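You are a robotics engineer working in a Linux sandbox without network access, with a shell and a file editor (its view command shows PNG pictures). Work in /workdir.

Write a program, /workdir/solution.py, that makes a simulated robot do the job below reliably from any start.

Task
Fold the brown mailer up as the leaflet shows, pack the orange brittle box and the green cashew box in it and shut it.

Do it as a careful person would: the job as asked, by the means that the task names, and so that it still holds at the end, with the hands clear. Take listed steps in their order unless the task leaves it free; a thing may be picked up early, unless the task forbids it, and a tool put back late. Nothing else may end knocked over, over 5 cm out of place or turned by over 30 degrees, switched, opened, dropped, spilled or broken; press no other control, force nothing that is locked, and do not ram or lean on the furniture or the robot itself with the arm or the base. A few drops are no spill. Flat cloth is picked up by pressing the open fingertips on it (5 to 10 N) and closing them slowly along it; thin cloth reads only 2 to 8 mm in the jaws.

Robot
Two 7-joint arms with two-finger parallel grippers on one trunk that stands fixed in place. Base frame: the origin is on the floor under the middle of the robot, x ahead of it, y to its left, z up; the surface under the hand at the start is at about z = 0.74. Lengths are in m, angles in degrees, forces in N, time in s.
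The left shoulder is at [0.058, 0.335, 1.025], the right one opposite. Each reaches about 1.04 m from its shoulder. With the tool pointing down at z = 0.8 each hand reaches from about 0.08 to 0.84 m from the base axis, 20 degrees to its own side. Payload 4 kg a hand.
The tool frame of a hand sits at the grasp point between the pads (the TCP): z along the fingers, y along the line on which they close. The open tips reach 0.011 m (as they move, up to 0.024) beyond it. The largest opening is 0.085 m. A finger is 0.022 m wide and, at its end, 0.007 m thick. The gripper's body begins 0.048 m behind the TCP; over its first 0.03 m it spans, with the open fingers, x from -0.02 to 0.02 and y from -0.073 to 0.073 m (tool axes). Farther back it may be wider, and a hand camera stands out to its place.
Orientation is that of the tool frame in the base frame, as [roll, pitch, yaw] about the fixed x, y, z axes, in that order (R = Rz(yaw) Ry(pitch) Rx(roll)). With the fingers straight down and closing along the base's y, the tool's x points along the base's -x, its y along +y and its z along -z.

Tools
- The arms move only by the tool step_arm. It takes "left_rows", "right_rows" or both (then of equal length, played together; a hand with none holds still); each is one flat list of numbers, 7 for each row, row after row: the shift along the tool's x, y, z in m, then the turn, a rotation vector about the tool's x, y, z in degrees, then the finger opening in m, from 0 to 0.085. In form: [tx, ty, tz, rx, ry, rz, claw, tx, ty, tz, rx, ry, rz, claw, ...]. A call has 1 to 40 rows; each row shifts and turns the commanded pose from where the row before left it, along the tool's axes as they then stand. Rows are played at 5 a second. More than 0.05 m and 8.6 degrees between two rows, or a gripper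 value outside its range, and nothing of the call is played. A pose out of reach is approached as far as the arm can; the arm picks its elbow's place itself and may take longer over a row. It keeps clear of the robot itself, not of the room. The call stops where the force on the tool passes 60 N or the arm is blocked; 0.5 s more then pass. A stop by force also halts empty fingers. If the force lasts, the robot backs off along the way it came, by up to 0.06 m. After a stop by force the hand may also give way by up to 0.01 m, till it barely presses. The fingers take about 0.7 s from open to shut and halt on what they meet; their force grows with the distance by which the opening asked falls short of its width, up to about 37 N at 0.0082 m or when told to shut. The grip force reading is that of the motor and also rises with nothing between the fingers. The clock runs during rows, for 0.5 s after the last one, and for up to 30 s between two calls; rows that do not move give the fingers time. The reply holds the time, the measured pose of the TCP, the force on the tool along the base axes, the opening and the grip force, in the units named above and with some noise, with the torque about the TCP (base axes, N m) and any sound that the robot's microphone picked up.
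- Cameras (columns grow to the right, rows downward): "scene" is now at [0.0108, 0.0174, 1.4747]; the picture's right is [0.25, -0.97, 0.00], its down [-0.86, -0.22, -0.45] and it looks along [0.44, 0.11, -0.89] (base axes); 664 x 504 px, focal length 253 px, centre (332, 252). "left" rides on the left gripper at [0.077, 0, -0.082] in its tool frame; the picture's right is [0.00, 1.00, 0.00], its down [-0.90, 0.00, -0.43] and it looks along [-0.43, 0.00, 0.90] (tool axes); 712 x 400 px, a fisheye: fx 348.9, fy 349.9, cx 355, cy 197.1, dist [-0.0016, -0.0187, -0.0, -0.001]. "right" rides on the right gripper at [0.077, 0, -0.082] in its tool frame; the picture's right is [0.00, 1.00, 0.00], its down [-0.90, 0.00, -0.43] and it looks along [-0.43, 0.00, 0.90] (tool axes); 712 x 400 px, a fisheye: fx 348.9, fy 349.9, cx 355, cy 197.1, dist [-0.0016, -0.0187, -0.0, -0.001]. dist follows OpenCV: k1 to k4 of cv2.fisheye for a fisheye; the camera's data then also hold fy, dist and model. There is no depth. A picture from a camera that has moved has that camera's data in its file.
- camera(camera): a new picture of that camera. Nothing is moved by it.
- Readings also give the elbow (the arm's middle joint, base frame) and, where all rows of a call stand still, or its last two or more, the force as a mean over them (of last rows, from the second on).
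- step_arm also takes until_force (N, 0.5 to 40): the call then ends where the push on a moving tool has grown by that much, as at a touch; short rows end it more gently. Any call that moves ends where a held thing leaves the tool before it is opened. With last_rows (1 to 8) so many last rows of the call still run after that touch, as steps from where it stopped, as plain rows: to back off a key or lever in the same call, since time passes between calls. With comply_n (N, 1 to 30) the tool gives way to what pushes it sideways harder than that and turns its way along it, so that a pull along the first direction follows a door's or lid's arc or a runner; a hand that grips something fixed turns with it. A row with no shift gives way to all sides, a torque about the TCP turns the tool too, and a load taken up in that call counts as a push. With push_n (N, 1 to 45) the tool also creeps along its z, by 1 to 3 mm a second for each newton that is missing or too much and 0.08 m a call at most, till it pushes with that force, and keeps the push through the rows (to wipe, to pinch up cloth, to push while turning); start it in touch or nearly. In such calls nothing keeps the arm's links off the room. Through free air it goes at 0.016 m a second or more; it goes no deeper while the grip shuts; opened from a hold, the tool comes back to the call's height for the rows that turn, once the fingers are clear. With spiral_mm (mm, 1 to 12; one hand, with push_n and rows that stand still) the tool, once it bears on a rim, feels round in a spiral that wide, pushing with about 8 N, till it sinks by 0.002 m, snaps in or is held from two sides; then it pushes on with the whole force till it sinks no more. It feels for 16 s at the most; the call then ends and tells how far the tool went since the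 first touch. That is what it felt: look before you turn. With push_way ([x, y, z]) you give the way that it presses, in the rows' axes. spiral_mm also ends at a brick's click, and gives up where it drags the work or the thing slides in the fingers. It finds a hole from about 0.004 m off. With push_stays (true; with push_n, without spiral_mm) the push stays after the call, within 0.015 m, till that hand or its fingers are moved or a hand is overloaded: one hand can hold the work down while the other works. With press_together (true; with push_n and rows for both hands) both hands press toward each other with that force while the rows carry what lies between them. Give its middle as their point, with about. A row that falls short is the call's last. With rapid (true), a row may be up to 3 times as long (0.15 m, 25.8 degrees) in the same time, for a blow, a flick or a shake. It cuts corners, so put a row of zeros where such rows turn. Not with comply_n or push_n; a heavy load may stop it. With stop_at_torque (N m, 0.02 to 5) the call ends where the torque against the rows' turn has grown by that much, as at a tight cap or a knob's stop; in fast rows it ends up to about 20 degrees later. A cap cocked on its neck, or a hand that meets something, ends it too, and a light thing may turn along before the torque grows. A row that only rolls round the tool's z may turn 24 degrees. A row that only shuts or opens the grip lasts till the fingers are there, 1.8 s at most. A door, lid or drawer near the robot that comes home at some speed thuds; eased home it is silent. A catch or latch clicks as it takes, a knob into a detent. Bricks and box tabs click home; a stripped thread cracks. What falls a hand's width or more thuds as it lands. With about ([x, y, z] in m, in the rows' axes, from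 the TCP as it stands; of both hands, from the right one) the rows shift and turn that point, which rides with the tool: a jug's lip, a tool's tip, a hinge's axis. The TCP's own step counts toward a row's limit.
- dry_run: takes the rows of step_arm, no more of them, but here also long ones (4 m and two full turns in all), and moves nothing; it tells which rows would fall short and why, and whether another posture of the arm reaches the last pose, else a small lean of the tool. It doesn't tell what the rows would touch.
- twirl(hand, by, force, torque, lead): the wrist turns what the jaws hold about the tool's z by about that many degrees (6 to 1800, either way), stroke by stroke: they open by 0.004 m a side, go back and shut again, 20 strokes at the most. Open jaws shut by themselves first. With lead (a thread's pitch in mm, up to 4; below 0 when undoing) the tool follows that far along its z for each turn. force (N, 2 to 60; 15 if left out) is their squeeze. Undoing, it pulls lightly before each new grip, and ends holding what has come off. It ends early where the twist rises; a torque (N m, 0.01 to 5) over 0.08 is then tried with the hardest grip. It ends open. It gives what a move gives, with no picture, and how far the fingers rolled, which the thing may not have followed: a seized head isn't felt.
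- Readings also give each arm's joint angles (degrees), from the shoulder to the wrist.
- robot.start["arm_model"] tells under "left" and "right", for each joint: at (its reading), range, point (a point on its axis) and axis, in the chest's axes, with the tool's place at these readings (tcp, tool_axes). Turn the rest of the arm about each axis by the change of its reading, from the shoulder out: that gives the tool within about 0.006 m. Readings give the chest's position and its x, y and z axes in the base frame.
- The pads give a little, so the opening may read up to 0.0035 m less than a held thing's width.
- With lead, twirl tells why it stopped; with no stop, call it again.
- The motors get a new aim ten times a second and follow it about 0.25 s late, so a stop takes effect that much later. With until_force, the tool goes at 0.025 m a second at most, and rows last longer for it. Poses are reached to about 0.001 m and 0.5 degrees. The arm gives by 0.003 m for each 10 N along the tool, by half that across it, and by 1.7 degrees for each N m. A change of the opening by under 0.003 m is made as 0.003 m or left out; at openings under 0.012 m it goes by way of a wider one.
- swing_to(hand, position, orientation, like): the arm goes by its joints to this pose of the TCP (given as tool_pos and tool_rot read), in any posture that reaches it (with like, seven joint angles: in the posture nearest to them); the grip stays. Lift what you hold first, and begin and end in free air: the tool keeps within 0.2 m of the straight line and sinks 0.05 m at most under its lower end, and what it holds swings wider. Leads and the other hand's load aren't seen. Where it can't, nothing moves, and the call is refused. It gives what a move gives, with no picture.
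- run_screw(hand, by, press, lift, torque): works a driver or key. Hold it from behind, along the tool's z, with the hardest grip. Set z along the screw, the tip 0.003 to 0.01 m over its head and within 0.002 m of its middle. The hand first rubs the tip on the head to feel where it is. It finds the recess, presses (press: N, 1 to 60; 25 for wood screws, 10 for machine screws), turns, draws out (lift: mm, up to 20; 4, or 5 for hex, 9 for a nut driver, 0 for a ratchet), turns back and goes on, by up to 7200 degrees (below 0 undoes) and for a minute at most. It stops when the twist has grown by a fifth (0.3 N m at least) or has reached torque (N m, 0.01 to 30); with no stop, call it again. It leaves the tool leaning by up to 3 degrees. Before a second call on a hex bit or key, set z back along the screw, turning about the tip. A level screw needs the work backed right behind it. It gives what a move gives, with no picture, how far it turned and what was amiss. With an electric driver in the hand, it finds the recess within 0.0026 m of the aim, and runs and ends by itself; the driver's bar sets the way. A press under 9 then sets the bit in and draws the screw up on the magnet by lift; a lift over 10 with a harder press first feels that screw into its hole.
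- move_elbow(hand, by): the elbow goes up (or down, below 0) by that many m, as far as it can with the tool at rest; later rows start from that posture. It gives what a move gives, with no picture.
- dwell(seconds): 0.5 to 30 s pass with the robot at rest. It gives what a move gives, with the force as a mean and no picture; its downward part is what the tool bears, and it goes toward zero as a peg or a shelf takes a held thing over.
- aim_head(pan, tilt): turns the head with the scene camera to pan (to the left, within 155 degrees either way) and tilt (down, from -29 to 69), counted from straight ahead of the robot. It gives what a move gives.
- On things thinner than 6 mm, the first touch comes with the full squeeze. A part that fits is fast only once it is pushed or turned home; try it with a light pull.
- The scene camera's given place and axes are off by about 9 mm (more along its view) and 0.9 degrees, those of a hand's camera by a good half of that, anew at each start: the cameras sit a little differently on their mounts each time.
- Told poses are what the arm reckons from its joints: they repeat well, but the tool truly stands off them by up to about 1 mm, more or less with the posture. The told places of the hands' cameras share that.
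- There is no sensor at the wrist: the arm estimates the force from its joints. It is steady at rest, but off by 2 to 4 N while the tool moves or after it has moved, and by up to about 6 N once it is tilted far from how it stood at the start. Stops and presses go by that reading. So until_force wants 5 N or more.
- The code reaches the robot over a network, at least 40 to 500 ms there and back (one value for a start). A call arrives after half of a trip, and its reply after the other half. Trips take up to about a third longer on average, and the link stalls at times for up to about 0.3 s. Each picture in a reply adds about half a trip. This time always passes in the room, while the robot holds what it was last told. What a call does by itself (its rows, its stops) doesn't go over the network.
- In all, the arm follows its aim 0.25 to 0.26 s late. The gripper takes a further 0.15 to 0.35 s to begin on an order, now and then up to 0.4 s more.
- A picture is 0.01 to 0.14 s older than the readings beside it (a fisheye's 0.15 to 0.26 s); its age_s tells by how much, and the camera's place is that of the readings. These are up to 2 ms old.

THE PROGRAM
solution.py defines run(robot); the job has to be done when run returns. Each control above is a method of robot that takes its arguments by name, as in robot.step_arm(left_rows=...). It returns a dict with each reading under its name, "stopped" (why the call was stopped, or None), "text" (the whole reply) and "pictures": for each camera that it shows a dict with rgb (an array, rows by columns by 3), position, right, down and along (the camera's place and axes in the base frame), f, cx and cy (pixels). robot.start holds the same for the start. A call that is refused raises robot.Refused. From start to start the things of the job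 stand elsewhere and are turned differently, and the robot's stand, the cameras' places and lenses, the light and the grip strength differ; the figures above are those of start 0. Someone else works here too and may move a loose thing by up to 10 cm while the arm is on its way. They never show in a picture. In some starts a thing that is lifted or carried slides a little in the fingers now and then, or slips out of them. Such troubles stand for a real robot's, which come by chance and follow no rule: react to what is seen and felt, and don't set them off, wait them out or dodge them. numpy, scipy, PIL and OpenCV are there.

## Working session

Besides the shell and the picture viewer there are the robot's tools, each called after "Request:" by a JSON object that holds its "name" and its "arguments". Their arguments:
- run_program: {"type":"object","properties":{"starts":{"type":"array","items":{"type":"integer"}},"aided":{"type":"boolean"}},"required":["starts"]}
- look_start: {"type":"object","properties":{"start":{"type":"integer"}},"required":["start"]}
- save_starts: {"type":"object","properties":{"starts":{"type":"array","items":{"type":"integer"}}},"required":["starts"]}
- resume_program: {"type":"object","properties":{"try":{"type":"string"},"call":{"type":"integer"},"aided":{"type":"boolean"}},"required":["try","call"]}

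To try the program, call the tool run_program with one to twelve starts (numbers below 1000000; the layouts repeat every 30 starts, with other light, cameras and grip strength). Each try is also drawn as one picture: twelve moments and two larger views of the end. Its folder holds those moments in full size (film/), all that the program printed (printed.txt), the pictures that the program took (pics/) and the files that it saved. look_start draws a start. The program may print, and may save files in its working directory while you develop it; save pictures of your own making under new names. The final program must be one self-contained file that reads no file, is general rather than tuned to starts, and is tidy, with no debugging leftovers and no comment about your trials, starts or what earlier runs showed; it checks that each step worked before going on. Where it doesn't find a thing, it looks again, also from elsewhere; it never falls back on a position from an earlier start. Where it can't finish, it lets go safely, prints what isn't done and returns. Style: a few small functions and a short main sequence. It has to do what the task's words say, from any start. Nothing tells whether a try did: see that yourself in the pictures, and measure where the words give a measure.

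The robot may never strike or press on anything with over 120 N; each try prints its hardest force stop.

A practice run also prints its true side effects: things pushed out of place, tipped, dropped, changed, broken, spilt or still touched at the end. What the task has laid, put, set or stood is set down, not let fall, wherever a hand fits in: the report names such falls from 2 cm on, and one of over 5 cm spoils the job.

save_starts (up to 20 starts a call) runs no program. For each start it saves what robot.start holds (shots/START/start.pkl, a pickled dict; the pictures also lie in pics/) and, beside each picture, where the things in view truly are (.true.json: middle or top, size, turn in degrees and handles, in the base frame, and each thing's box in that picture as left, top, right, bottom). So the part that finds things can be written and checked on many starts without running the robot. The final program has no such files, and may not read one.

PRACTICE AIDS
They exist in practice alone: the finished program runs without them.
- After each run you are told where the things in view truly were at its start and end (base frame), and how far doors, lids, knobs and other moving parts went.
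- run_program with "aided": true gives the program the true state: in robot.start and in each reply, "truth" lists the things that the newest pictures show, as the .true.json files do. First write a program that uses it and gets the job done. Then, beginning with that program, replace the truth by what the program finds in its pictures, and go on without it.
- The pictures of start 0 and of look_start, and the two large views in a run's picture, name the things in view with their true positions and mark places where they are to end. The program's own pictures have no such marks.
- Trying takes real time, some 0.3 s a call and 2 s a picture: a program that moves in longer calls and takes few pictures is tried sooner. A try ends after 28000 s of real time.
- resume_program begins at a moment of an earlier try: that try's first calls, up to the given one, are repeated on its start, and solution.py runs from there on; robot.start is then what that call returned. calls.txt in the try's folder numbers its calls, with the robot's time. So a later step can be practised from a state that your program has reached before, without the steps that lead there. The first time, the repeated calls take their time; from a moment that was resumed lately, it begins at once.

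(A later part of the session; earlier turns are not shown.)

```bash
cd /workdir && sed -n 480,910p solution.py
```

```text
    """Slide the blank under two fingertips toward a place; a long turn is made in strokes, clear of the table's edges."""
    box, middle, turn = rig.box, np.array([0, 65, 0]), rig.box.turn_to(place)
    hub = place.point([0, 65 if abs(turn) < 35 else 35, 0])
    shift = hub - box.point(middle)
    if abs(turn) >= 35:
        turn = np.clip(turn, -45, 45) * (np.linalg.norm(shift) < 0.04)
    leftward = rot('z', box.yaw + turn / 2)[1, :2]
    pair = max([(148, 0), (-148, 0)], [(-148, 0), (148, 0)], [(0, 185), (0, -85)], [(0, -85), (0, 185)],
               key=lambda p: leftward @ np.subtract(*p))

    def fingers(t, z):
        frame = Frame(*(box.point(middle) + t * shift)[:2], box.yaw + t * turn)
        return {hand: (frame.point([*p, z] - middle) - R[:, 2] * reach(0), R, 0.0)
                for hand, p, R in zip(rig.hands, pair, (tool(180, 90, 8), DOWN))}
    rig.play({hand: hand.route(pose, 120) for hand, pose in fingers(0, 20).items()}, step=0.045)
    travel = max(apart(fingers(0, 0)[hand], fingers(1, 0)[hand])[0] for hand in rig.hands)
    far = 1.15 + 0.008 / travel  # the blank lags behind the fingertips
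    way = [fingers(0, -2)] + [fingers(t, -2) for t in np.linspace(0, far, 8)] + [fingers(far, 20)]
    rig.play({hand: [poses[hand] for poses in way] for hand in rig.hands}, step=0.015)


def pinch_front(H):
    """Take the standing front wall between the fingers."""
    H.go(H.at([-5, -85, 75], 0, 0, 10, 30), 150)
    H.move(*[H.at([-5, -61.5, z], 0, 0, 10, w) for z, w in [(72, 30), (35, 30)] + [(35, 0)] * 4])
    H.expect_grip(1.5, 6, 'the front wall')


def release_front(H):
    H.move(*[H.at([-5, -61.5, z], 0, 0, 10, w) for z, w in [(35, 0)] + [(36, 30)] * 3 + [(72, 30)]],
           H.at([-5, -85, 150], 0, 0, 10, 30))


def shift_tray(rig, place):
    """Slide the tray to a place by its front wall."""
    pinch_front(rig.right)
    rig.box = place
    rig.right.move(rig.right.at([-5, -61.5, 35], 0, 0, 10), step=0.015)
    release_front(rig.right)


def bring(rig, place):
    """If the mailer is not near the place, slide it there: closely, or near enough if that takes many strokes."""
    for strokes in range(20):
        if rig.box.near(place, *((10, 2.5) if 0 < strokes < 13 else (22, 6))):
            return
        (shift_tray if rig.locked else drag)(rig, place)
        look(rig)
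    raise Trouble('the mailer would not slide into place')


def calibrate(rig):
    """Correct the cameras' mounts from pictures of the flat blank that are taken from opposite sides."""
    park(rig, *rig.hands)
    views = rig.views('scene', 'left', 'right')
    park(rig, *rig.hands, tip=(135, 120, 150), cam=90, lean=0)
    views += rig.views('left', 'right')
    rig.calibrated = fit(views, 'brown', mailer_shape, rig.box, {}, calibrate=True)[0] > 0.7


# ---------------------------------------------------------------- folding; A is the hand that acts, H the one that holds

def hold(H, u, v, depth, to, lean, height=120):
    """Press the shut fingertips on the card, aiming `depth` mm into it."""
    H.go(H.at([u, v, 25], 270, to, lean), height)
    H.move(H.at([u, v, CARD - depth], 270, to, lean))


def crease(A, pose_at, angles, back):
    """Push a panel through the angles, keep it there till the crease sets, and leave it by the angles in `back`."""
    A.move(*map(pose_at, angles))
    A.rig.do('dwell', seconds=10)
    A.move(*map(pose_at, back))


def lift_wall(A, H, wall):
    """Peel up an ear of the back or the front wall, lift the wall by it, and flatten the ear again."""
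    e, ear = (1 if wall == 'back' else -1), f'right {wall} ear'
    cam, top = 180 - 90 * e, 56 + 6 * e

    def pad(u, z, lean=8):
        return A.at([u, 92 * e, z], cam, 0, lean, 50, e)

    def grip(a, w=0, out=0):
        tip = rot('x', e * a) @ [119 + out, 30 * e, 19 + out] + [0, 61.5 * e, CARD / 2]
        return A.at(tip, cam, 0, 45, w, spin=e * a)

    def press(a):
        return A.touch(*spot(ear, 150, 78 * e, {ear: a, wall: 23}, face=1), cam, 0, 20)
    hold(H, 20, 32 * e, 17, -5 - 10 * e, 42)
    A.go(pad(169, 15), 150)
    A.move(pad(169, -1.5), pad(152, -1.5), step=0.004)
    A.move(*[pad(92 + 60 * cs(a)[0], 60 * cs(a)[1] - 0.5) for a in (5, 10, 20, 30, 40, 50, 58)])
    A.move(pad(150, 50), pad(175, 42, 20), pad(175, 10, 45), pad(128, 10, 45))
    A.move(grip(0, 24), grip(0, 12), *[grip(0)] * 3)
    A.expect_grip(1.5, 6, f'the {wall} ear')
    A.move(*map(grip, np.linspace(0, top, 8)))
    A.move(*map(grip, np.linspace(top, top / 2, 4)), *[grip(top / 2, 30)] * 2, grip(top / 2, 30, 35))
    A.move(A.at([150, 75 * e, 75], cam, 0, 20), press(40), press(15), press(-7))
    A.move(press(50))


def fold_back_wall(A, H):
    """Reach under the lifted lid and push the back wall over, first by the lid and then by the wall itself."""
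    def at(a, u=130):
        place = spot('back', np.interp(a, [82, 92], [u, 10]), np.interp(a, [82, 92], [200, 116]), {'back': a})
        return A.touch(*place, 90, np.interp(a, [50, 82, 92], [0, 20, 70]), np.interp(a, [82, 92, 120], [50, 30, 15]),
                       gap=np.interp(a, [20, 80], [14, 0]))
    hold(H, 55, -92, 12, -45, 45, height=80)
    A.go(at(20, 185), 130)
    crease(A, at, np.r_[20:82:5, 82:92:1.7, 92:104:2.6, 104:126:1, 126:140:2.6], (120, 100, 92))
    A.move(A.at([10, 135, 60], 90, 70, 25), A.at([220, 130, 80], 90, 40, 25))


def fold_front_wall(A, H):
    """Push the lifted front wall over by its upper edge."""
    def at(a):
        r, below = np.interp(a, [80, 100, 125, 140], [63, 56, 56, 51]), np.interp(a, [20, 80, 100], [12, 14, -3])
        return A.at([30, np.interp(a, [50, 90], [-68, -71]) - r * cs(a)[0], 1.4 + r * cs(a)[1] - below], 270, 0, np.interp(a, [20, 90], [0, 25]))
    hold(H, 15, 11, 20, 0, 28)
    A.go(A.at([30, -142, 5]), 120)
    crease(A, at, np.r_[14:90:8, 90:105:3, 105:129:0.8, 129:142:3], (100, 60))


def fold_ear(A, wall):
    e, ear = (1 if wall == 'back' else -1), f'right {wall} ear'

    def at(a, out=47):
        to = np.interp(a, [0, 45, 145], [-25, -10, -15] if e > 0 else [-30, 0, 25])
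        lean = np.interp(a, [90, 145], [43, 35]) if e > 0 else 28
        return A.touch(*spot(ear, 100 + out, 77 * e, {ear: a, wall: 77}), 270, to, lean)
    A.go(at(-15, 70) if e > 0 else A.at([150, -110, 22], 270, -15, 28), 110)
    crease(A, at, np.linspace(-15, 150, 20), (130, 110, 90, 70))
    A.move(at(60, 60))


def fold_ears(A, H):
    """Push in the two ears on A's side."""
    hold(H, 20, 0, 10, 0, 15)
    fold_ear(A, 'back')
    fold_ear(A, 'front')


def under_side(A, outer, roll, w=0):
    """A fingertip on the outside of the inner side wall, which is rolled over the outer one by `roll` degrees."""
    top = min(roll - 10, 90)
    place, normal = spot('right inner', 218, 0, {'right outer': outer, 'right top': top, 'right inner': roll - top})
    lean = np.interp(outer, [30, 85], [30, 0])
    out = np.array([cs(lean)[0], 0, -cs(lean)[1]])
    return A.at(place + 4.5 * (normal * abs(normal @ out) + out), 270, 0, lean, w, 1)


def lift_side(A, H):
    """Peel up the free edge of the side flap, get under it and raise the flap."""
    def pad(u, z):
        return A.at([u, 0, z], 270, 0, 8, 50, -1)
    arc = [(np.interp(a, [25, 45], [66, 63]), *cs(a)) for a in (5, 10, 20, 25, 30, 35, 40, 45, 50, 55)]
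    hold(H, 18, 0, 11, 0, 3)
    A.go(pad(245, 15), 150)
    raise_elbow(A.rig)
    A.move(pad(245, -1.5), pad(230, -1.5), step=0.004)
    A.move(*[pad(164 + r * c, r * s - 0.5) for r, c, s in arc])
    A.move(pad(225, 55), pad(270, 55), A.at([255, 0, 40], 270, 0, 30), A.at([255, 0, 8], 270, 0, 30))
    A.move(*[under_side(A, a, 25) for a in (*range(0, 91, 10), 70, 50, 30, 15)], A.at([250, 0, 50], 270, 0, 30))


def pinch_ears(H):
    """Draw the two ears on H's side together, which stands the front and back walls upright. Gives H's way off them."""
    def at(z, w, v=0):
        return H.at([100, v, z], 180, w=w)
    H.go(at(80, 85), 110)
    H.move(at(68, 85), at(59, 85), step=0.004)
    H.move(*[at(np.interp(w, [53, 85], [49, 58]), w) for w in (*range(81, 52, -4), 53, 53)])
    return at(64, 53, -4), at(90, 53, -15)


def pinch_side(H):
    """Take the finished side wall on H's side between the fingers. Gives H's way off it."""
    def at(z, w):
        return H.at([100, 0, z], w=w)
    H.go(at(85, 35), 100)
    H.move(at(45, 35), *[at(45, 6)] * 3, at(41, 6))
    H.expect_grip(7, 16, 'the side wall')
    return *[at(46, 35)] * 3, at(85, 35)


def astride(A, u, z, w, side=0):
    """The fingers on both sides of the double wall, leaning so that the palm can press on its top."""
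    return A.at([u, 30, z], 270, 270, 33, w, side)


def roll_side(A):
    """Roll the inner side wall over the ears, squeeze it to the outer one and bring the palm down on both."""
    at = partial(astride, A)
    lean_in(A, A.at([255, 0, 130], 270, 0, 30))
    A.move(A.at([255, 0, 8], 270, 0, 30))
    A.move(*[under_side(A, a, 30) for a in range(0, 91, 10)], *[under_side(A, 90, 30, w) for w in (15, 30, 45, 60, 75, 75)])
    A.move(*[under_side(A, 90, roll, 75) for roll in np.linspace(30, 135, 15)])
    A.move(at(66, 33, 75, 1), at(70, 27, 65, 1), *[at(74, 27, w, 1) for w in (55, 45, 37, 32, 32)])
    A.rig.heard = ''
    A.move(*[at(105, 22, w, -1) for w in (26, 22, 18, 14, 8.3, 8.3, 8.3)])
    A.move(at(97, -5, 8.3), step=0.003)


def seat_side(A, *squeezes):
    """Keep pressing, and ease and renew the squeeze till the wall's tabs click into their slots."""
    for squeeze in squeezes:
        A.move(*[astride(A, 97, -7, 14)] * 5)
        if 'click' in A.rig.heard:
            return A.rig.locked.add(A)
        A.move(*[astride(A, 97, -6, squeeze)] * 5)


def fold_side(A, H):
    """Fold the double wall on A's side; H steadies the other side by its ears or, once that is done, by its wall."""
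    way_off = pinch_ears(H) if A.name == 'right' else pinch_side(H)
    roll_side(A)
    seat_side(A, 6)
    H.move(*way_off)  # walls that are drawn in too far would jam the inner wall
    if A not in A.rig.locked:
        seat_side(A, 6, 3, 0, 14)
    A.move(*[astride(A, *p) for p in [(99, 10, 14), (100, 20, 25), (100, 24, 40), (100, 24, 40), (100, 90, 40)]])


def fold_flap(A, H):
    """Fold the tuck flap forward while H holds the standing lid by a wing."""
    def wing(z, w, v=61.5):
        return H.at([130, v, z], 0, 0, 15, w)

    def at(a):
        return A.touch(*spot('flap', -76, 289, {'flap': a, 'back': 90}), 270, 0, 28)
    H.go(wing(185, 40), 200)
    H.move(wing(135, 40), *[wing(135, 0)] * 4)
    H.expect_grip(1.5, 6, 'the wing')
    A.go(at(-20), 275)
    crease(A, at, np.r_[-20:90:9, 90:135:4], (120, 100, 80, 55))
    A.move(A.at([100, 0, 215], 270, 0, 28), A.at([185, -50, 215], 270, 0, 10))
    H.move(*[wing(136, 40)] * 3, wing(190, 40), wing(190, 40, -50))


def fold_wing(A, H):
    """Fold the wing on A's side forward while H holds the front wall."""
    def at(a, out=45):
        return A.touch(*spot('right wing', 91.8 + out, 185, {'right wing': a, 'back': 90}), 180,
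                       np.interp(a, [0, 60, 140], [-8, -5, -25]), np.interp(a, [90, 150], [50, 56]))
    pinch_front(H)
    H.move(H.at([-5, -61.5, 29], 0, 0, 10))
    lean_in(A, at(20, 95))
    A.move(at(-20, 85), at(-20))
    crease(A, at, np.r_[-20:145:9, 145:164:3], (120, 100, 80, 55))
    A.move(at(55, 70))
    release_front(H)


def fork(A, lid, back, w, tilt=50):
    """The open hand astride the lid's front corner, its rear fingertip on the lid `back` mm from the corner."""
    place, _ = spot('lid', -40, 244 - back, {'lid': lid, 'back': 90})
    return A.at(place, 0, 270, lid - tilt, w, -1)


def shut_lid(A, H):
    """Swing the lid down with one finger while the other bends the flap in behind the front wall."""
    def tuck(lid, flap):
        back, (c, s), (c2, s2) = np.interp(flap, [75, 116], [40, 55]), cs(50), cs(50 + flap)
        return fork(A, lid, back, back * (s - c * s2 / c2) + 3.5)
    H.go(H.at([140, 0, 80], 0, 0, 30), 110)
    H.move(H.at([108, 0, 75], 0, 0, 30), H.at([108, 0, 51], 0, 0, 30))
    behind = min(A.rig.angles.get('lid', 0), 50) - 7
    A.go(fork(A, behind, 38, 85, tilt=behind), 250)
    A.move(*[fork(A, lid, 40, 85, tilt=lid) for lid in np.linspace(behind + 7, 48, 13)])
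    A.move(*[tuck(50, flap) for flap in (75, 85, 95, 105, 110, 116, 116, 116)])
    A.move(*[tuck(lid, 116) for lid in (54, 58, 62, 66, 69, 71.5)])
    A.move(*[fork(A, 72 + 3 * t, 55, 58 + 27 * t, tilt=56 + 7 * t) for t in np.linspace(0, 1, 10)])
    A.move(*[fork(A, lid, 55, 85, tilt=lid - 12) for lid in range(78, 94, 3)])
    A.move(A.at([-40, -20, 110], 0, w=85, side=-1), A.at([0, -48, 110], 0))
    H.move(H.at([108, 0, 75], 0, 0, 30), H.at([185, -50, 140], 0, 0, 10))


def press_lid(A):
    """Press the lid home lightly by the middle of its front edge."""
    A.go(A.at([0, -48, 85], 0), 110)
    A.move(A.at([0, -48, 60], 0), step=0.005)
    A.rig.do('dwell', seconds=10)
    A.move(A.at([0, -48, 66], 0), step=0.001)


# ---------------------------------------------------------------- packing, all with the left hand

def find_carton(rig, camera, colour, floors=(0,)):
    """The small box's frame in a new picture, or None; it lies at one of the heights in `floors`."""
    view, = rig.views(camera)
    eye, along, fits = np.array(view.data['position']), view.axes[2], []
    for floor in floors:
        shape = carton_shape(colour, floor)
        frame = Frame(*(eye + along * (TABLE + floor / 1000 - eye[2]) / along[2])[:2], 0)
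        for _ in range(2):
            frame = search(view, colour, shape, frame, {}, range(0, 180, 15), floor + CARTONS[colour][2])
        fits.append(fit([view], colour, shape, frame, {}))
    share, frame, _ = max(fits, key=lambda f: f[0])
    return frame if share > (0.5 if camera == 'scene' else 0.25) else None


def find_from_above(rig, colour, place):
    rig.left.go(rig.left.at(place), place[2])
    return find_carton(rig, 'left', colour, (1, 11, 21))


def locate_carton(rig, colour):
    """Look for a small box with the head; in or near the tray, or where the head misses it, with the left hand."""
    frame = find_carton(rig, 'scene', colour)
    if frame and not frame.near(rig.box, 200, 360):
        return frame
    for place in ((185, -20, 200), (0, -5, 150), (380, -30, 270), (520, -30, 270), (330, -130, 200)):
        frame = find_from_above(rig, colour, place)
        if frame:
            return frame
    raise Trouble(f'the {colour} box was not found')


def slide_carton(rig, frame, goal):
    """Press a fingertip on a small box and slide it toward the place `goal` (u, v), by 0.12 m at most."""
    L, start = rig.left, rig.box.local(frame.o)[:2] * [-1, 1]
    way = np.multiply(goal, [-1, 1]) - start
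    goal = start + way * min(1, 120 / (np.linalg.norm(way) + 1))
    L.go(L.at([*start, 80]), 110)
    L.move(L.at([*start, 10]), until_force=7)
    z = L.tip()[2] - 3
    L.move(L.at([*start, z]), L.at([*goal, z]), L.at([*goal, z + 10]), step=0.008)


def pick(rig, colour, frame):
    """Take a small box by its long sides, after a close look at it. Tells whether the hand has it."""
    L, width = rig.left, CARTONS[colour][1]

    def over(z, w=width + 24):
        return frame.pose([0, 0, z], tool(0), w / 1000)

    def turned(seen, least):
        return Frame(*seen.o[:2], (seen.yaw - least) % 180 + least)
    for _ in range(4):
        frame = aimed = turned(frame, 160 + 100 * frame.o[1])  # the wrist's range of roll shifts along the table
        if rig.box.local(frame.o)[0] > (-170 if frame.yaw < 205 else -255):  # no room for the hand or its camera
            return False
        L.go(over(60), 110)
        frame = turned(find_carton(rig, 'left', colour) or locate_carton(rig, colour), aimed.yaw - 90)
        if frame.near(aimed, 12, 10):
            break
    else:
        return False
    L.move(over(58))
    if not L.move(over(6), until_force=9):
        L.move(*[over(3, width - 6)] * 4)
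        if L.holds(width - 4.5, width + 3):
            return True
        L.move(*[over(6)] * 3)
    L.move(over(110))
    return False


def put(rig, colour, place):
    """Carry the held box low to the tray and set it down inside, at u = `place`."""
    L, width = rig.left, CARTONS[colour][1]

    def at(u, v, z, w=width - 6):
        return L.at([-u, v, z], w=w)

    def carry(*poses):
        L.move(*poses, step=0.045)
        L.expect_grip(width - 4.5, width + 3, f'the {colour} box any more')
    u = max(L.tip()[0], -265)
    carry(*L.route(at(u, -15, 45), 45))
    held = find_carton(rig, 'left', colour, (42, 37))
    v = 2 - np.clip(rig.box.local(held.o)[1] + 15, -25, 25) if held else 2
    carry(at(max(u, -210), v, 45), at(-170, v, 80), at(-62, v, 78), at(-22, v, 50), at(place, v, 48))
    L.move(at(place, v, 5.5), until_force=12)
    z = L.tip()[2]
    if z > 35:
        L.move(at(place, v, 85), at(place, -15, 85), at(-265, -15, 85), at(-265, -15, 30))
        L.move(at(-265, -15, 3), until_force=12)
        raise Trouble(f'the {colour} box came down on the rim')
    L.move(*[at(place, v, z, width + 7)] * 4, at(place, v, 35, width + 7))


def push_left(L):
    """Make room for the second box."""
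    L.move(L.at([0, 2, 35], w=20), *[L.at([-18, 2, 35])] * 3, *[L.at([u, 2, 8]) for u in (-18, -6, 6, 15)], L.at([10, 2, 35]))


def pack(rig, colour):
    """Put a small box in the tray, and look from above whether it lies clear of where the lid's flaps go."""
    for _ in range(4):
        aimed = locate_carton(rig, colour)
        if pick(rig, colour, aimed):
            put(rig, colour, -22 if min(rig.packed.values(), default=1) > 0 else 26)
            if not rig.packed:
                push_left(rig.left)
            break
        frame = locate_carton(rig, colour)
        u = rig.box.local(frame.o)[0]
        if abs(u) < 100:
            slide_carton(rig, frame, (np.clip(u, -35, 35), 2))
            break
        if frame.near(aimed, 25, 360):
            slide_carton(rig, frame, (-280 if abs(u + 280) > 30 else -340, -15))
    frame = find_from_above(rig, colour, (0, -5, 150))
    if frame:
        rim = rig.box.local(carton_shape(colour)(frame, {})[0][0])[:, :2]
        if (np.abs(rim - [0, 2]) < [88, 59]).all():
            rig.packed[colour] = rim[:, 0].mean()


# ---------------------------------------------------------------- the job

Step = namedtuple('Step', 'name place angles act check')


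def plan(rig):
    """The steps in the leaflet's order, each with where the mailer has to lie and the fold angles that it leaves."""
    L, R = rig.hands

    def step(name, place, angles, action, *arguments, check=None):
        return Step(name, place, angles, partial(action, *arguments), check or partial(folded, rig, angles))

    def ears(A, H):
        return step(f'{A.name} ears', WORK, {f'{A.name} back ear': 88, f'{A.name} front ear': 88}, fold_ears, A, H)

    def side(A, H, place):
        outer, top, inner = (f'{A.name} {part}' for part in ('outer', 'top', 'inner'))
        return (step(f'{A.name} side lifted', place, {outer: 20, inner: 17}, lift_side, A, H),
                step(f'{A.name} side wall', place, {outer: 90, top: 91, inner: 89, 'back': 90, 'front': 90},
                     fold_side, A, H, check=lambda: A in rig.locked and folded(rig, {outer: 90})))
```

```bash
cd /workdir && cp solution.py keep/solution_final_a.py && md5sum solution.py
```

```text
16d5950ac3253b99b2b5e049071f817e  solution.py
```

Request:
{"name": "run_program", "arguments": {"starts": [156,172,173,150,152,154,160,163,167,178,168,174], "aided": false}}

```text
start 156: the program ran to its end; ended at 938 s after 373 calls; force stops 2, the hardest at 60 N; side effects: none; picture: runs/076_start156/film.png
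truly, at the start (base frame, m): brown mailer middle [0.503, -0.119, 0.741], turned 114.0 degrees; orange brittle box middle [0.326, 0.246, 0.749], turned 53.0 degrees; brown mailer inside top [0.499, -0.121, 0.743], turned 114.0 degrees; green cashew box middle [0.496, 0.222, 0.75], turned 85.0 degrees; brown mailer left outer wall middle [0.558, -0.242, 0.741], turned to 0.0 degrees (shut 90.0, open 0.0); brown mailer front wall middle [0.587, -0.081, 0.741], turned to 0.0 degrees (shut 90.0, open 0.0); brown mailer back wall middle [0.417, -0.157, 0.741], turned to -0.0 degrees (shut 90.0, open 0.0); brown mailer left front ear middle [0.638, -0.198, 0.741], turned to -0.0 degrees (shut 90.0, open 0.0); brown mailer left back ear middle [0.471, -0.273, 0.741], turned to 0.0 degrees (shut 90.0, open 0.0); brown mailer left wall top middle [0.572, -0.274, 0.741], turned to 0.0 degrees (shut 90.0, open 0.0); leaflet middle [0.684, 0.27, 0.873], turned -90.0 degrees; brown mailer left inner wall middle [0.586, -0.305, 0.741], turned to 0.0 degrees (shut 90.0, open 0.0); brown mailer right outer wall middle [0.447, 0.004, 0.741], turned to 0.0 degrees (shut 90.0, open 0.0); brown mailer lid middle [0.334, -0.194, 0.741], turned to -0.0 degrees (shut 90.0, open 0.0); brown mailer right front ear middle [0.534, 0.035, 0.741], turned to -0.0 degrees (shut 90.0, open 0.0); brown mailer right back ear middle [0.367, -0.04, 0.741], turned to 0.0 degrees (shut 90.0, open 0.0)
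truly, at the end (base frame, m): brown mailer left wall top middle [0.435, -0.123, 0.804], turned to 90.9 degrees (shut 90.0, open 0.0); brown mailer right wall top middle [0.442, -0.323, 0.804], turned to 90.7 degrees (shut 90.0, open 0.0); brown mailer left outer wall middle [0.435, -0.119, 0.773], turned to 89.6 degrees (shut 90.0, open 0.0); brown mailer left lid wing middle [0.436, -0.132, 0.779], turned to 92.0 degrees (shut 90.0, open 0.0); brown mailer left inner wall middle [0.435, -0.127, 0.773], turned to 88.5 degrees (shut 90.0, open 0.0); brown mailer right outer wall middle [0.442, -0.326, 0.773], turned to 89.6 degrees (shut 90.0, open 0.0); brown mailer right lid wing middle [0.442, -0.315, 0.779], turned to 89.3 degrees (shut 90.0, open 0.0); brown mailer right inner wall middle [0.442, -0.319, 0.773], turned to 88.6 degrees (shut 90.0, open 0.0); brown mailer lid middle [0.439, -0.223, 0.802], turned to 91.0 degrees (shut 90.0, open 0.0); brown mailer front wall middle [0.376, -0.225, 0.773], turned to 89.2 degrees (shut 90.0, open 0.0); brown mailer tuck flap middle [0.379, -0.225, 0.772], turned to 88.6 degrees (shut 90.0, open 0.0); brown mailer back wall middle [0.499, -0.221, 0.773], turned to 91.2 degrees (shut 90.0, open 0.0); leaflet middle [0.684, 0.27, 0.873], turned -90.0 degrees
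truly, parts that move: brown mailer left outer wall turns from 90 (shut) to 0 (open) degrees: 0 at the start, 0 to 90.5 on the way, 89.6 at the end; brown mailer front wall turns from 90 (shut) to 0 (open) degrees: 0 at the start, 0 to 125.6 on the way, 89.2 at the end; brown mailer back wall turns from 90 (shut) to 0 (open) degrees: -0 at the start, -0 to 138.6 on the way, 91.2 at the end; brown mailer left front ear turns from 90 (shut) to 0 (open) degrees: -0 at the start, -0 to 145 on the way, 89.5 at the end; brown mailer left back ear turns from 90 (shut) to 0 (open) degrees: 0 at the start, -6.2 to 150.4 on the way, 89.6 at the end; brown mailer left wall top turns from 90 (shut) to 0 (open) degrees: 0 at the start, -0.1 to 92.5 on the way, 90.9 at the end; brown mailer left inner wall turns from 90 (shut) to 0 (open) degrees: 0 at the start, 0 to 131.9 on the way, 88.5 at the end; brown mailer right outer wall turns from 90 (shut) to 0 (open) degrees: 0 at the start, -3.9 to 90.5 on the way, 89.6 at the end
The mailer is folded, packed and shut.

start 172: the program ran to its end; ended at 804 s after 342 calls; force stops 0; side effects: none; picture: runs/076_start172/film.png
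truly, at the start (base frame, m): brown mailer middle [0.516, -0.159, 0.741], turned 18.0 degrees; orange brittle box middle [0.336, 0.266, 0.749], turned 96.0 degrees; brown mailer inside top [0.515, -0.155, 0.743], turned 18.0 degrees; green cashew box middle [0.57, 0.163, 0.75], turned -101.0 degrees; brown mailer front wall middle [0.545, -0.247, 0.741], turned to 0.0 degrees (shut 90.0, open 0.0); brown mailer left front ear middle [0.424, -0.286, 0.741], turned to -0.0 degrees (shut 90.0, open 0.0); brown mailer left outer wall middle [0.388, -0.201, 0.741], turned to 0.0 degrees (shut 90.0, open 0.0); brown mailer tuck flap middle [0.431, 0.1, 0.741], turned to -0.0 degrees (shut 90.0, open 0.0); brown mailer left wall top middle [0.355, -0.212, 0.741], turned to 0.0 degrees (shut 90.0, open 0.0); brown mailer back wall middle [0.487, -0.07, 0.741], turned to -0.0 degrees (shut 90.0, open 0.0); leaflet middle [0.734, 0.27, 0.873], turned -90.0 degrees; brown mailer right front ear middle [0.666, -0.206, 0.741], turned to -0.0 degrees (shut 90.0, open 0.0); brown mailer left back ear middle [0.366, -0.112, 0.741], turned to 0.0 degrees (shut 90.0, open 0.0); brown mailer left inner wall middle [0.322, -0.223, 0.741], turned to 0.0 degrees (shut 90.0, open 0.0); brown mailer right lid wing middle [0.568, 0.053, 0.741], turned to 0.0 degrees (shut 90.0, open 0.0); brown mailer right outer wall middle [0.644, -0.117, 0.741], turned to 0.0 degrees (shut 90.0, open 0.0)
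truly, at the end (base frame, m): brown mailer left wall top middle [0.441, -0.121, 0.805], turned to 88.8 degrees (shut 90.0, open 0.0); brown mailer right wall top middle [0.431, -0.321, 0.804], turned to 91.1 degrees (shut 90.0, open 0.0); brown mailer left outer wall middle [0.441, -0.117, 0.773], turned to 89.6 degrees (shut 90.0, open 0.0); brown mailer left lid wing middle [0.441, -0.129, 0.779], turned to 91.3 degrees (shut 90.0, open 0.0); brown mailer right outer wall middle [0.43, -0.324, 0.773], turned to 89.6 degrees (shut 90.0, open 0.0); brown mailer left inner wall middle [0.441, -0.124, 0.774], turned to 90.6 degrees (shut 90.0, open 0.0); brown mailer right lid wing middle [0.431, -0.312, 0.779], turned to 91.5 degrees (shut 90.0, open 0.0); brown mailer right inner wall middle [0.431, -0.317, 0.773], turned to 88.3 degrees (shut 90.0, open 0.0); brown mailer lid middle [0.436, -0.221, 0.802], turned to 91.1 degrees (shut 90.0, open 0.0); brown mailer front wall middle [0.374, -0.217, 0.773], turned to 89.2 degrees (shut 90.0, open 0.0); brown mailer tuck flap middle [0.377, -0.218, 0.772], turned to 88.5 degrees (shut 90.0, open 0.0); brown mailer back wall middle [0.497, -0.224, 0.773], turned to 91.1 degrees (shut 90.0, open 0.0); leaflet middle [0.734, 0.27, 0.873], turned -90.0 degrees
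truly, parts that move: brown mailer front wall turns from 90 (shut) to 0 (open) degrees: 0 at the start, -0.2 to 135.7 on the way, 89.2 at the end; brown mailer left front ear turns from 90 (shut) to 0 (open) degrees: -0 at the start, -2.6 to 148.5 on the way, 89.5 at the end; brown mailer left outer wall turns from 90 (shut) to 0 (open) degrees: 0 at the start, -0.1 to 90.5 on the way, 89.6 at the end; brown mailer tuck flap turns from 90 (shut) to 0 (open) degrees: -0 at the start, -0 to 129.6 on the way, 88.5 at the end; brown mailer left wall top turns from 90 (shut) to 0 (open) degrees: 0 at the start, 0 to 90.5 on the way, 88.8 at the end; brown mailer back wall turns from 90 (shut) to 0 (open) degrees: -0 at the start, -0.1 to 137.3 on the way, 91.1 at the end; brown mailer right front ear turns from 90 (shut) to 0 (open) degrees: -0 at the start, -2.2 to 151.3 on the way, 89.6 at the end; brown mailer left back ear turns from 90 (shut) to 0 (open) degrees: 0 at the start, -4.1 to 147.7 on the way, 89.6 at the end
The mailer is folded, packed and shut.

start 173: the program ran to its end; ended at 541 s after 259 calls; force stops 1, the hardest at 60 N; side effects: order box right side is still touched; order box right inner is still touched; picture: runs/076_start173/film.png
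truly, at the start (base frame, m): brown mailer middle [0.422, -0.135, 0.741], turned 162.0 degrees; orange brittle box middle [0.416, 0.129, 0.749], turned -28.0 degrees; brown mailer inside top [0.421, -0.139, 0.743], turned 162.0 degrees; green cashew box middle [0.499, 0.299, 0.75], turned -126.0 degrees; brown mailer left outer wall middle [0.551, -0.177, 0.741], turned to 0.0 degrees (shut 90.0, open 0.0); brown mailer left back ear middle [0.515, -0.261, 0.741], turned to 0.0 degrees (shut 90.0, open 0.0); leaflet middle [0.684, 0.27, 0.873], turned -90.0 degrees; brown mailer left wall top middle [0.584, -0.187, 0.741], turned to 0.0 degrees (shut 90.0, open 0.0); brown mailer back wall middle [0.393, -0.223, 0.741], turned to -0.0 degrees (shut 90.0, open 0.0); brown mailer left inner wall middle [0.616, -0.198, 0.741], turned to 0.0 degrees (shut 90.0, open 0.0); brown mailer left front ear middle [0.572, -0.087, 0.741], turned to -0.0 degrees (shut 90.0, open 0.0); brown mailer left lid wing middle [0.474, -0.347, 0.741], turned to 0.0 degrees (shut 90.0, open 0.0); brown mailer front wall middle [0.451, -0.047, 0.741], turned to 0.0 degrees (shut 90.0, open 0.0); brown mailer lid middle [0.365, -0.31, 0.741], turned to -0.0 degrees (shut 90.0, open 0.0); brown mailer right back ear middle [0.273, -0.182, 0.741], turned to 0.0 degrees (shut 90.0, open 0.0); brown mailer right outer wall middle [0.294, -0.093, 0.741], turned to -0.0 degrees (shut 90.0, open 0.0)
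truly, at the end (base frame, m): brown mailer middle [0.371, -0.306, 0.866], turned -90.0 degrees; orange brittle box middle [0.416, 0.129, 0.749], turned -28.0 degrees; brown mailer inside top [0.375, -0.306, 0.865], turned -90.0 degrees; green cashew box middle [0.499, 0.299, 0.75], turned -126.0 degrees; brown mailer right wall top middle [0.409, -0.414, 0.901], turned to 58.5 degrees (shut 90.0, open 0.0); brown mailer right inner wall middle [0.391, -0.407, 0.878], turned to 120.9 degrees (shut 90.0, open 0.0); brown mailer right outer wall middle [0.389, -0.412, 0.874], turned to 90.4 degrees (shut 90.0, open 0.0); brown mailer right front ear middle [0.36, -0.413, 0.897], turned to 90.0 degrees (shut 90.0, open 0.0); brown mailer left inner wall middle [0.371, -0.105, 0.898], turned to 0.1 degrees (shut 90.0, open 0.0); brown mailer right lid wing middle [0.505, -0.43, 0.9], turned to -1.4 degrees (shut 90.0, open 0.0); brown mailer left wall top middle [0.371, -0.139, 0.893], turned to -0.1 degrees (shut 90.0, open 0.0); brown mailer front wall middle [0.337, -0.317, 0.929], turned to 84.2 degrees (shut 90.0, open 0.0); brown mailer back wall middle [0.442, -0.305, 0.853], turned to 83.9 degrees (shut 90.0, open 0.0); brown mailer lid middle [0.504, -0.316, 0.919], turned to -1.1 degrees (shut 90.0, open 0.0); brown mailer left outer wall middle [0.371, -0.173, 0.888], turned to -1.2 degrees (shut 90.0, open 0.0); brown mailer left back ear middle [0.421, -0.208, 0.887], turned to 87.2 degrees (shut 90.0, open 0.0)
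truly, parts that move: brown mailer left outer wall turns from 90 (shut) to 0 (open) degrees: 0 at the start, -1.6 to 2.7 on the way, -1.2 at the end; brown mailer left back ear turns from 90 (shut) to 0 (open) degrees: 0 at the start, -6.8 to 148.2 on the way, 87.2 at the end; brown mailer left wall top turns from 90 (shut) to 0 (open) degrees: 0 at the start, -0.1 to 1.2 on the way, -0.1 at the end; brown mailer back wall turns from 90 (shut) to 0 (open) degrees: -0 at the start, -0.1 to 139.1 on the way, 83.9 at the end; brown mailer left inner wall turns from 90 (shut) to 0 (open) degrees: 0 at the start, 0 to 0.1 on the way, 0.1 at the end; brown mailer left front ear turns from 90 (shut) to 0 (open) degrees: -0 at the start, -6.8 to 151.5 on the way, 87.5 at the end; brown mailer left lid wing turns from 90 (shut) to 0 (open) degrees: 0 at the start, 0 to 0.4 on the way, 0 at the end; brown mailer front wall turns from 90 (shut) to 0 (open) degrees: 0 at the start, 0 to 138.1 on the way, 84.2 at the end
Stopped: the mailer was not found. Not done: right side wall, left side lifted, left side wall, orange box, green box, tuck flap, right wing, left wing, lid tucked in, lid pressed home.

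start 150: the program ran to its end; ended at 695 s after 298 calls; force stops 0; side effects: none; picture: runs/076_start150/film.png
truly, at the start (base frame, m): brown mailer middle [0.364, -0.151, 0.741], turned -96.0 degrees; orange brittle box middle [0.382, 0.297, 0.749], turned -34.0 degrees; brown mailer inside top [0.368, -0.152, 0.743], turned -96.0 degrees; green cashew box middle [0.429, 0.153, 0.75], turned -27.0 degrees; leaflet middle [0.674, 0.261, 0.873], turned -92.0 degrees; brown mailer lid middle [0.547, -0.17, 0.741], turned to -0.0 degrees (shut 90.0, open 0.0); brown mailer back wall middle [0.456, -0.161, 0.741], turned to -0.0 degrees (shut 90.0, open 0.0); brown mailer tuck flap middle [0.634, -0.179, 0.741], turned to -0.0 degrees (shut 90.0, open 0.0); brown mailer left lid wing middle [0.56, -0.056, 0.741], turned to 0.0 degrees (shut 90.0, open 0.0); brown mailer right lid wing middle [0.536, -0.285, 0.741], turned to 0.0 degrees (shut 90.0, open 0.0); brown mailer left back ear middle [0.468, -0.034, 0.741], turned to 0.0 degrees (shut 90.0, open 0.0); brown mailer right back ear middle [0.442, -0.288, 0.741], turned to 0.0 degrees (shut 90.0, open 0.0); brown mailer left outer wall middle [0.377, -0.017, 0.741], turned to 0.0 degrees (shut 90.0, open 0.0); brown mailer right outer wall middle [0.35, -0.286, 0.741], turned to 0.0 degrees (shut 90.0, open 0.0); brown mailer left inner wall middle [0.384, 0.052, 0.741], turned to 0.0 degrees (shut 90.0, open 0.0); brown mailer left wall top middle [0.381, 0.017, 0.741], turned to 0.0 degrees (shut 90.0, open 0.0)
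truly, at the end (base frame, m): brown mailer right wall top middle [0.436, -0.327, 0.805], turned to 90.4 degrees (shut 90.0, open 0.0); brown mailer left wall top middle [0.436, -0.126, 0.804], turned to 92.8 degrees (shut 90.0, open 0.0); brown mailer left outer wall middle [0.436, -0.123, 0.773], turned to 89.6 degrees (shut 90.0, open 0.0); brown mailer right outer wall middle [0.436, -0.33, 0.773], turned to 89.6 degrees (shut 90.0, open 0.0); brown mailer left lid wing middle [0.436, -0.134, 0.779], turned to 90.2 degrees (shut 90.0, open 0.0); brown mailer right lid wing middle [0.436, -0.318, 0.779], turned to 91.4 degrees (shut 90.0, open 0.0); brown mailer right inner wall middle [0.436, -0.323, 0.773], turned to 89.0 degrees (shut 90.0, open 0.0); brown mailer left inner wall middle [0.436, -0.13, 0.773], turned to 86.6 degrees (shut 90.0, open 0.0); brown mailer lid middle [0.436, -0.226, 0.803], turned to 90.3 degrees (shut 90.0, open 0.0); brown mailer tuck flap middle [0.377, -0.227, 0.773], turned to 89.3 degrees (shut 90.0, open 0.0); brown mailer front wall middle [0.374, -0.227, 0.773], turned to 89.2 degrees (shut 90.0, open 0.0); brown mailer back wall middle [0.497, -0.226, 0.773], turned to 91.2 degrees (shut 90.0, open 0.0); leaflet middle [0.674, 0.261, 0.873], turned -92.0 degrees
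truly, parts that move: brown mailer lid turns from 90 (shut) to 0 (open) degrees: -0 at the start, -3.6 to 90.3 on the way, 90.3 at the end; brown mailer back wall turns from 90 (shut) to 0 (open) degrees: -0 at the start, -0 to 138.7 on the way, 91.2 at the end; brown mailer tuck flap turns from 90 (shut) to 0 (open) degrees: -0 at the start, -0 to 127.4 on the way, 89.3 at the end; brown mailer left lid wing turns from 90 (shut) to 0 (open) degrees: 0 at the start, -0.6 to 152 on the way, 90.2 at the end; brown mailer right lid wing turns from 90 (shut) to 0 (open) degrees: 0 at the start, 0 to 154.6 on the way, 91.4 at the end; brown mailer left back ear turns from 90 (shut) to 0 (open) degrees: 0 at the start, -6.2 to 145.7 on the way, 89.6 at the end; brown mailer right back ear turns from 90 (shut) to 0 (open) degrees: 0 at the start, -6.8 to 146.7 on the way, 89.6 at the end; brown mailer left outer wall turns from 90 (shut) to 0 (open) degrees: 0 at the start, 0 to 90.4 on the way, 89.6 at the end
The mailer is folded, packed and shut.

start 152: the program ran to its end; ended at 704 s after 297 calls; force stops 0; side effects: none; picture: runs/076_start152/film.png
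truly, at the start (base frame, m): brown mailer middle [0.482, -0.13, 0.741], turned -85.0 degrees; orange brittle box middle [0.53, 0.176, 0.749], turned -7.0 degrees; brown mailer inside top [0.486, -0.13, 0.743], turned -85.0 degrees; green cashew box middle [0.421, 0.306, 0.75], turned -1.0 degrees; brown mailer left inner wall middle [0.463, 0.073, 0.741], turned to 0.0 degrees (shut 90.0, open 0.0); leaflet middle [0.728, 0.278, 0.873], turned -92.0 degrees; brown mailer left wall top middle [0.466, 0.039, 0.741], turned to 0.0 degrees (shut 90.0, open 0.0); brown mailer left outer wall middle [0.469, 0.005, 0.741], turned to 0.0 degrees (shut 90.0, open 0.0); brown mailer left back ear middle [0.561, 0.005, 0.741], turned to 0.0 degrees (shut 90.0, open 0.0); brown mailer right outer wall middle [0.494, -0.264, 0.741], turned to 0.0 degrees (shut 90.0, open 0.0); brown mailer back wall middle [0.574, -0.121, 0.741], turned to -0.0 degrees (shut 90.0, open 0.0); brown mailer right back ear middle [0.585, -0.248, 0.741], turned to 0.0 degrees (shut 90.0, open 0.0); brown mailer right wall top middle [0.497, -0.299, 0.741], turned to 0.0 degrees (shut 90.0, open 0.0); brown mailer front wall middle [0.389, -0.139, 0.741], turned to 0.0 degrees (shut 90.0, open 0.0); brown mailer right front ear middle [0.402, -0.265, 0.741], turned to -0.0 degrees (shut 90.0, open 0.0); brown mailer right inner wall middle [0.5, -0.333, 0.741], turned to 0.0 degrees (shut 90.0, open 0.0)
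truly, at the end (base frame, m): brown mailer left wall top middle [0.435, -0.125, 0.805], turned to 90.4 degrees (shut 90.0, open 0.0); brown mailer right wall top middle [0.438, -0.326, 0.804], turned to 91.2 degrees (shut 90.0, open 0.0); brown mailer left outer wall middle [0.435, -0.122, 0.773], turned to 89.6 degrees (shut 90.0, open 0.0); brown mailer right outer wall middle [0.438, -0.329, 0.773], turned to 89.6 degrees (shut 90.0, open 0.0); brown mailer left lid wing middle [0.436, -0.134, 0.779], turned to 91.0 degrees (shut 90.0, open 0.0); brown mailer right lid wing middle [0.438, -0.317, 0.779], turned to 91.9 degrees (shut 90.0, open 0.0); brown mailer left inner wall middle [0.436, -0.129, 0.773], turned to 89.0 degrees (shut 90.0, open 0.0); brown mailer right inner wall middle [0.438, -0.322, 0.773], turned to 88.1 degrees (shut 90.0, open 0.0); brown mailer lid middle [0.437, -0.225, 0.802], turned to 91.0 degrees (shut 90.0, open 0.0); brown mailer front wall middle [0.375, -0.226, 0.773], turned to 89.2 degrees (shut 90.0, open 0.0); brown mailer tuck flap middle [0.378, -0.226, 0.772], turned to 88.6 degrees (shut 90.0, open 0.0); brown mailer back wall middle [0.497, -0.225, 0.773], turned to 91.2 degrees (shut 90.0, open 0.0); leaflet middle [0.728, 0.278, 0.873], turned -92.0 degrees
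truly, parts that move: brown mailer left inner wall turns from 90 (shut) to 0 (open) degrees: 0 at the start, 0 to 110.8 on the way, 89 at the end; brown mailer left wall top turns from 90 (shut) to 0 (open) degrees: 0 at the start, 0 to 91.5 on the way, 90.4 at the end; brown mailer left outer wall turns from 90 (shut) to 0 (open) degrees: 0 at the start, 0 to 90.4 on the way, 89.6 at the end; brown mailer left back ear turns from 90 (shut) to 0 (open) degrees: 0 at the start, -6.8 to 146.7 on the way, 89.6 at the end; brown mailer right outer wall turns from 90 (shut) to 0 (open) degrees: 0 at the start, -4.3 to 90.5 on the way, 89.6 at the end; brown mailer back wall turns from 90 (shut) to 0 (open) degrees: -0 at the start, -0 to 139.1 on the way, 91.2 at the end; brown mailer right back ear turns from 90 (shut) to 0 (open) degrees: 0 at the start, -7.6 to 145.7 on the way, 89.6 at the end; brown mailer right wall top turns from 90 (shut) to 0 (open) degrees: 0 at the start, -0.3 to 94.3 on the way, 91.2 at the end
The mailer is folded, packed and shut.

start 154: the program ran to its end; ended at 733 s after 303 calls; force stops 0; side effects: none; picture: runs/076_start154/film.png
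truly, at the start (base frame, m): brown mailer middle [0.482, -0.141, 0.741], turned -68.0 degrees; orange brittle box middle [0.41, 0.308, 0.749], turned 34.0 degrees; brown mailer inside top [0.485, -0.14, 0.743], turned -68.0 degrees; green cashew box middle [0.457, 0.19, 0.75], turned 161.0 degrees; brown mailer right outer wall middle [0.532, -0.267, 0.741], turned to 0.0 degrees (shut 90.0, open 0.0); brown mailer right front ear middle [0.444, -0.294, 0.741], turned to -0.0 degrees (shut 90.0, open 0.0); brown mailer right wall top middle [0.545, -0.299, 0.741], turned to 0.0 degrees (shut 90.0, open 0.0); brown mailer front wall middle [0.396, -0.176, 0.741], turned to 0.0 degrees (shut 90.0, open 0.0); brown mailer right inner wall middle [0.558, -0.331, 0.741], turned to 0.0 degrees (shut 90.0, open 0.0); brown mailer right back ear middle [0.614, -0.225, 0.741], turned to 0.0 degrees (shut 90.0, open 0.0); leaflet middle [0.72, 0.357, 0.873], turned -92.0 degrees; brown mailer back wall middle [0.568, -0.107, 0.741], turned to -0.0 degrees (shut 90.0, open 0.0); brown mailer left inner wall middle [0.405, 0.048, 0.741], turned to 0.0 degrees (shut 90.0, open 0.0); brown mailer right lid wing middle [0.697, -0.179, 0.741], turned to 0.0 degrees (shut 90.0, open 0.0); brown mailer left front ear middle [0.349, -0.058, 0.741], turned to -0.0 degrees (shut 90.0, open 0.0); brown mailer left outer wall middle [0.431, -0.016, 0.741], turned to 0.0 degrees (shut 90.0, open 0.0)
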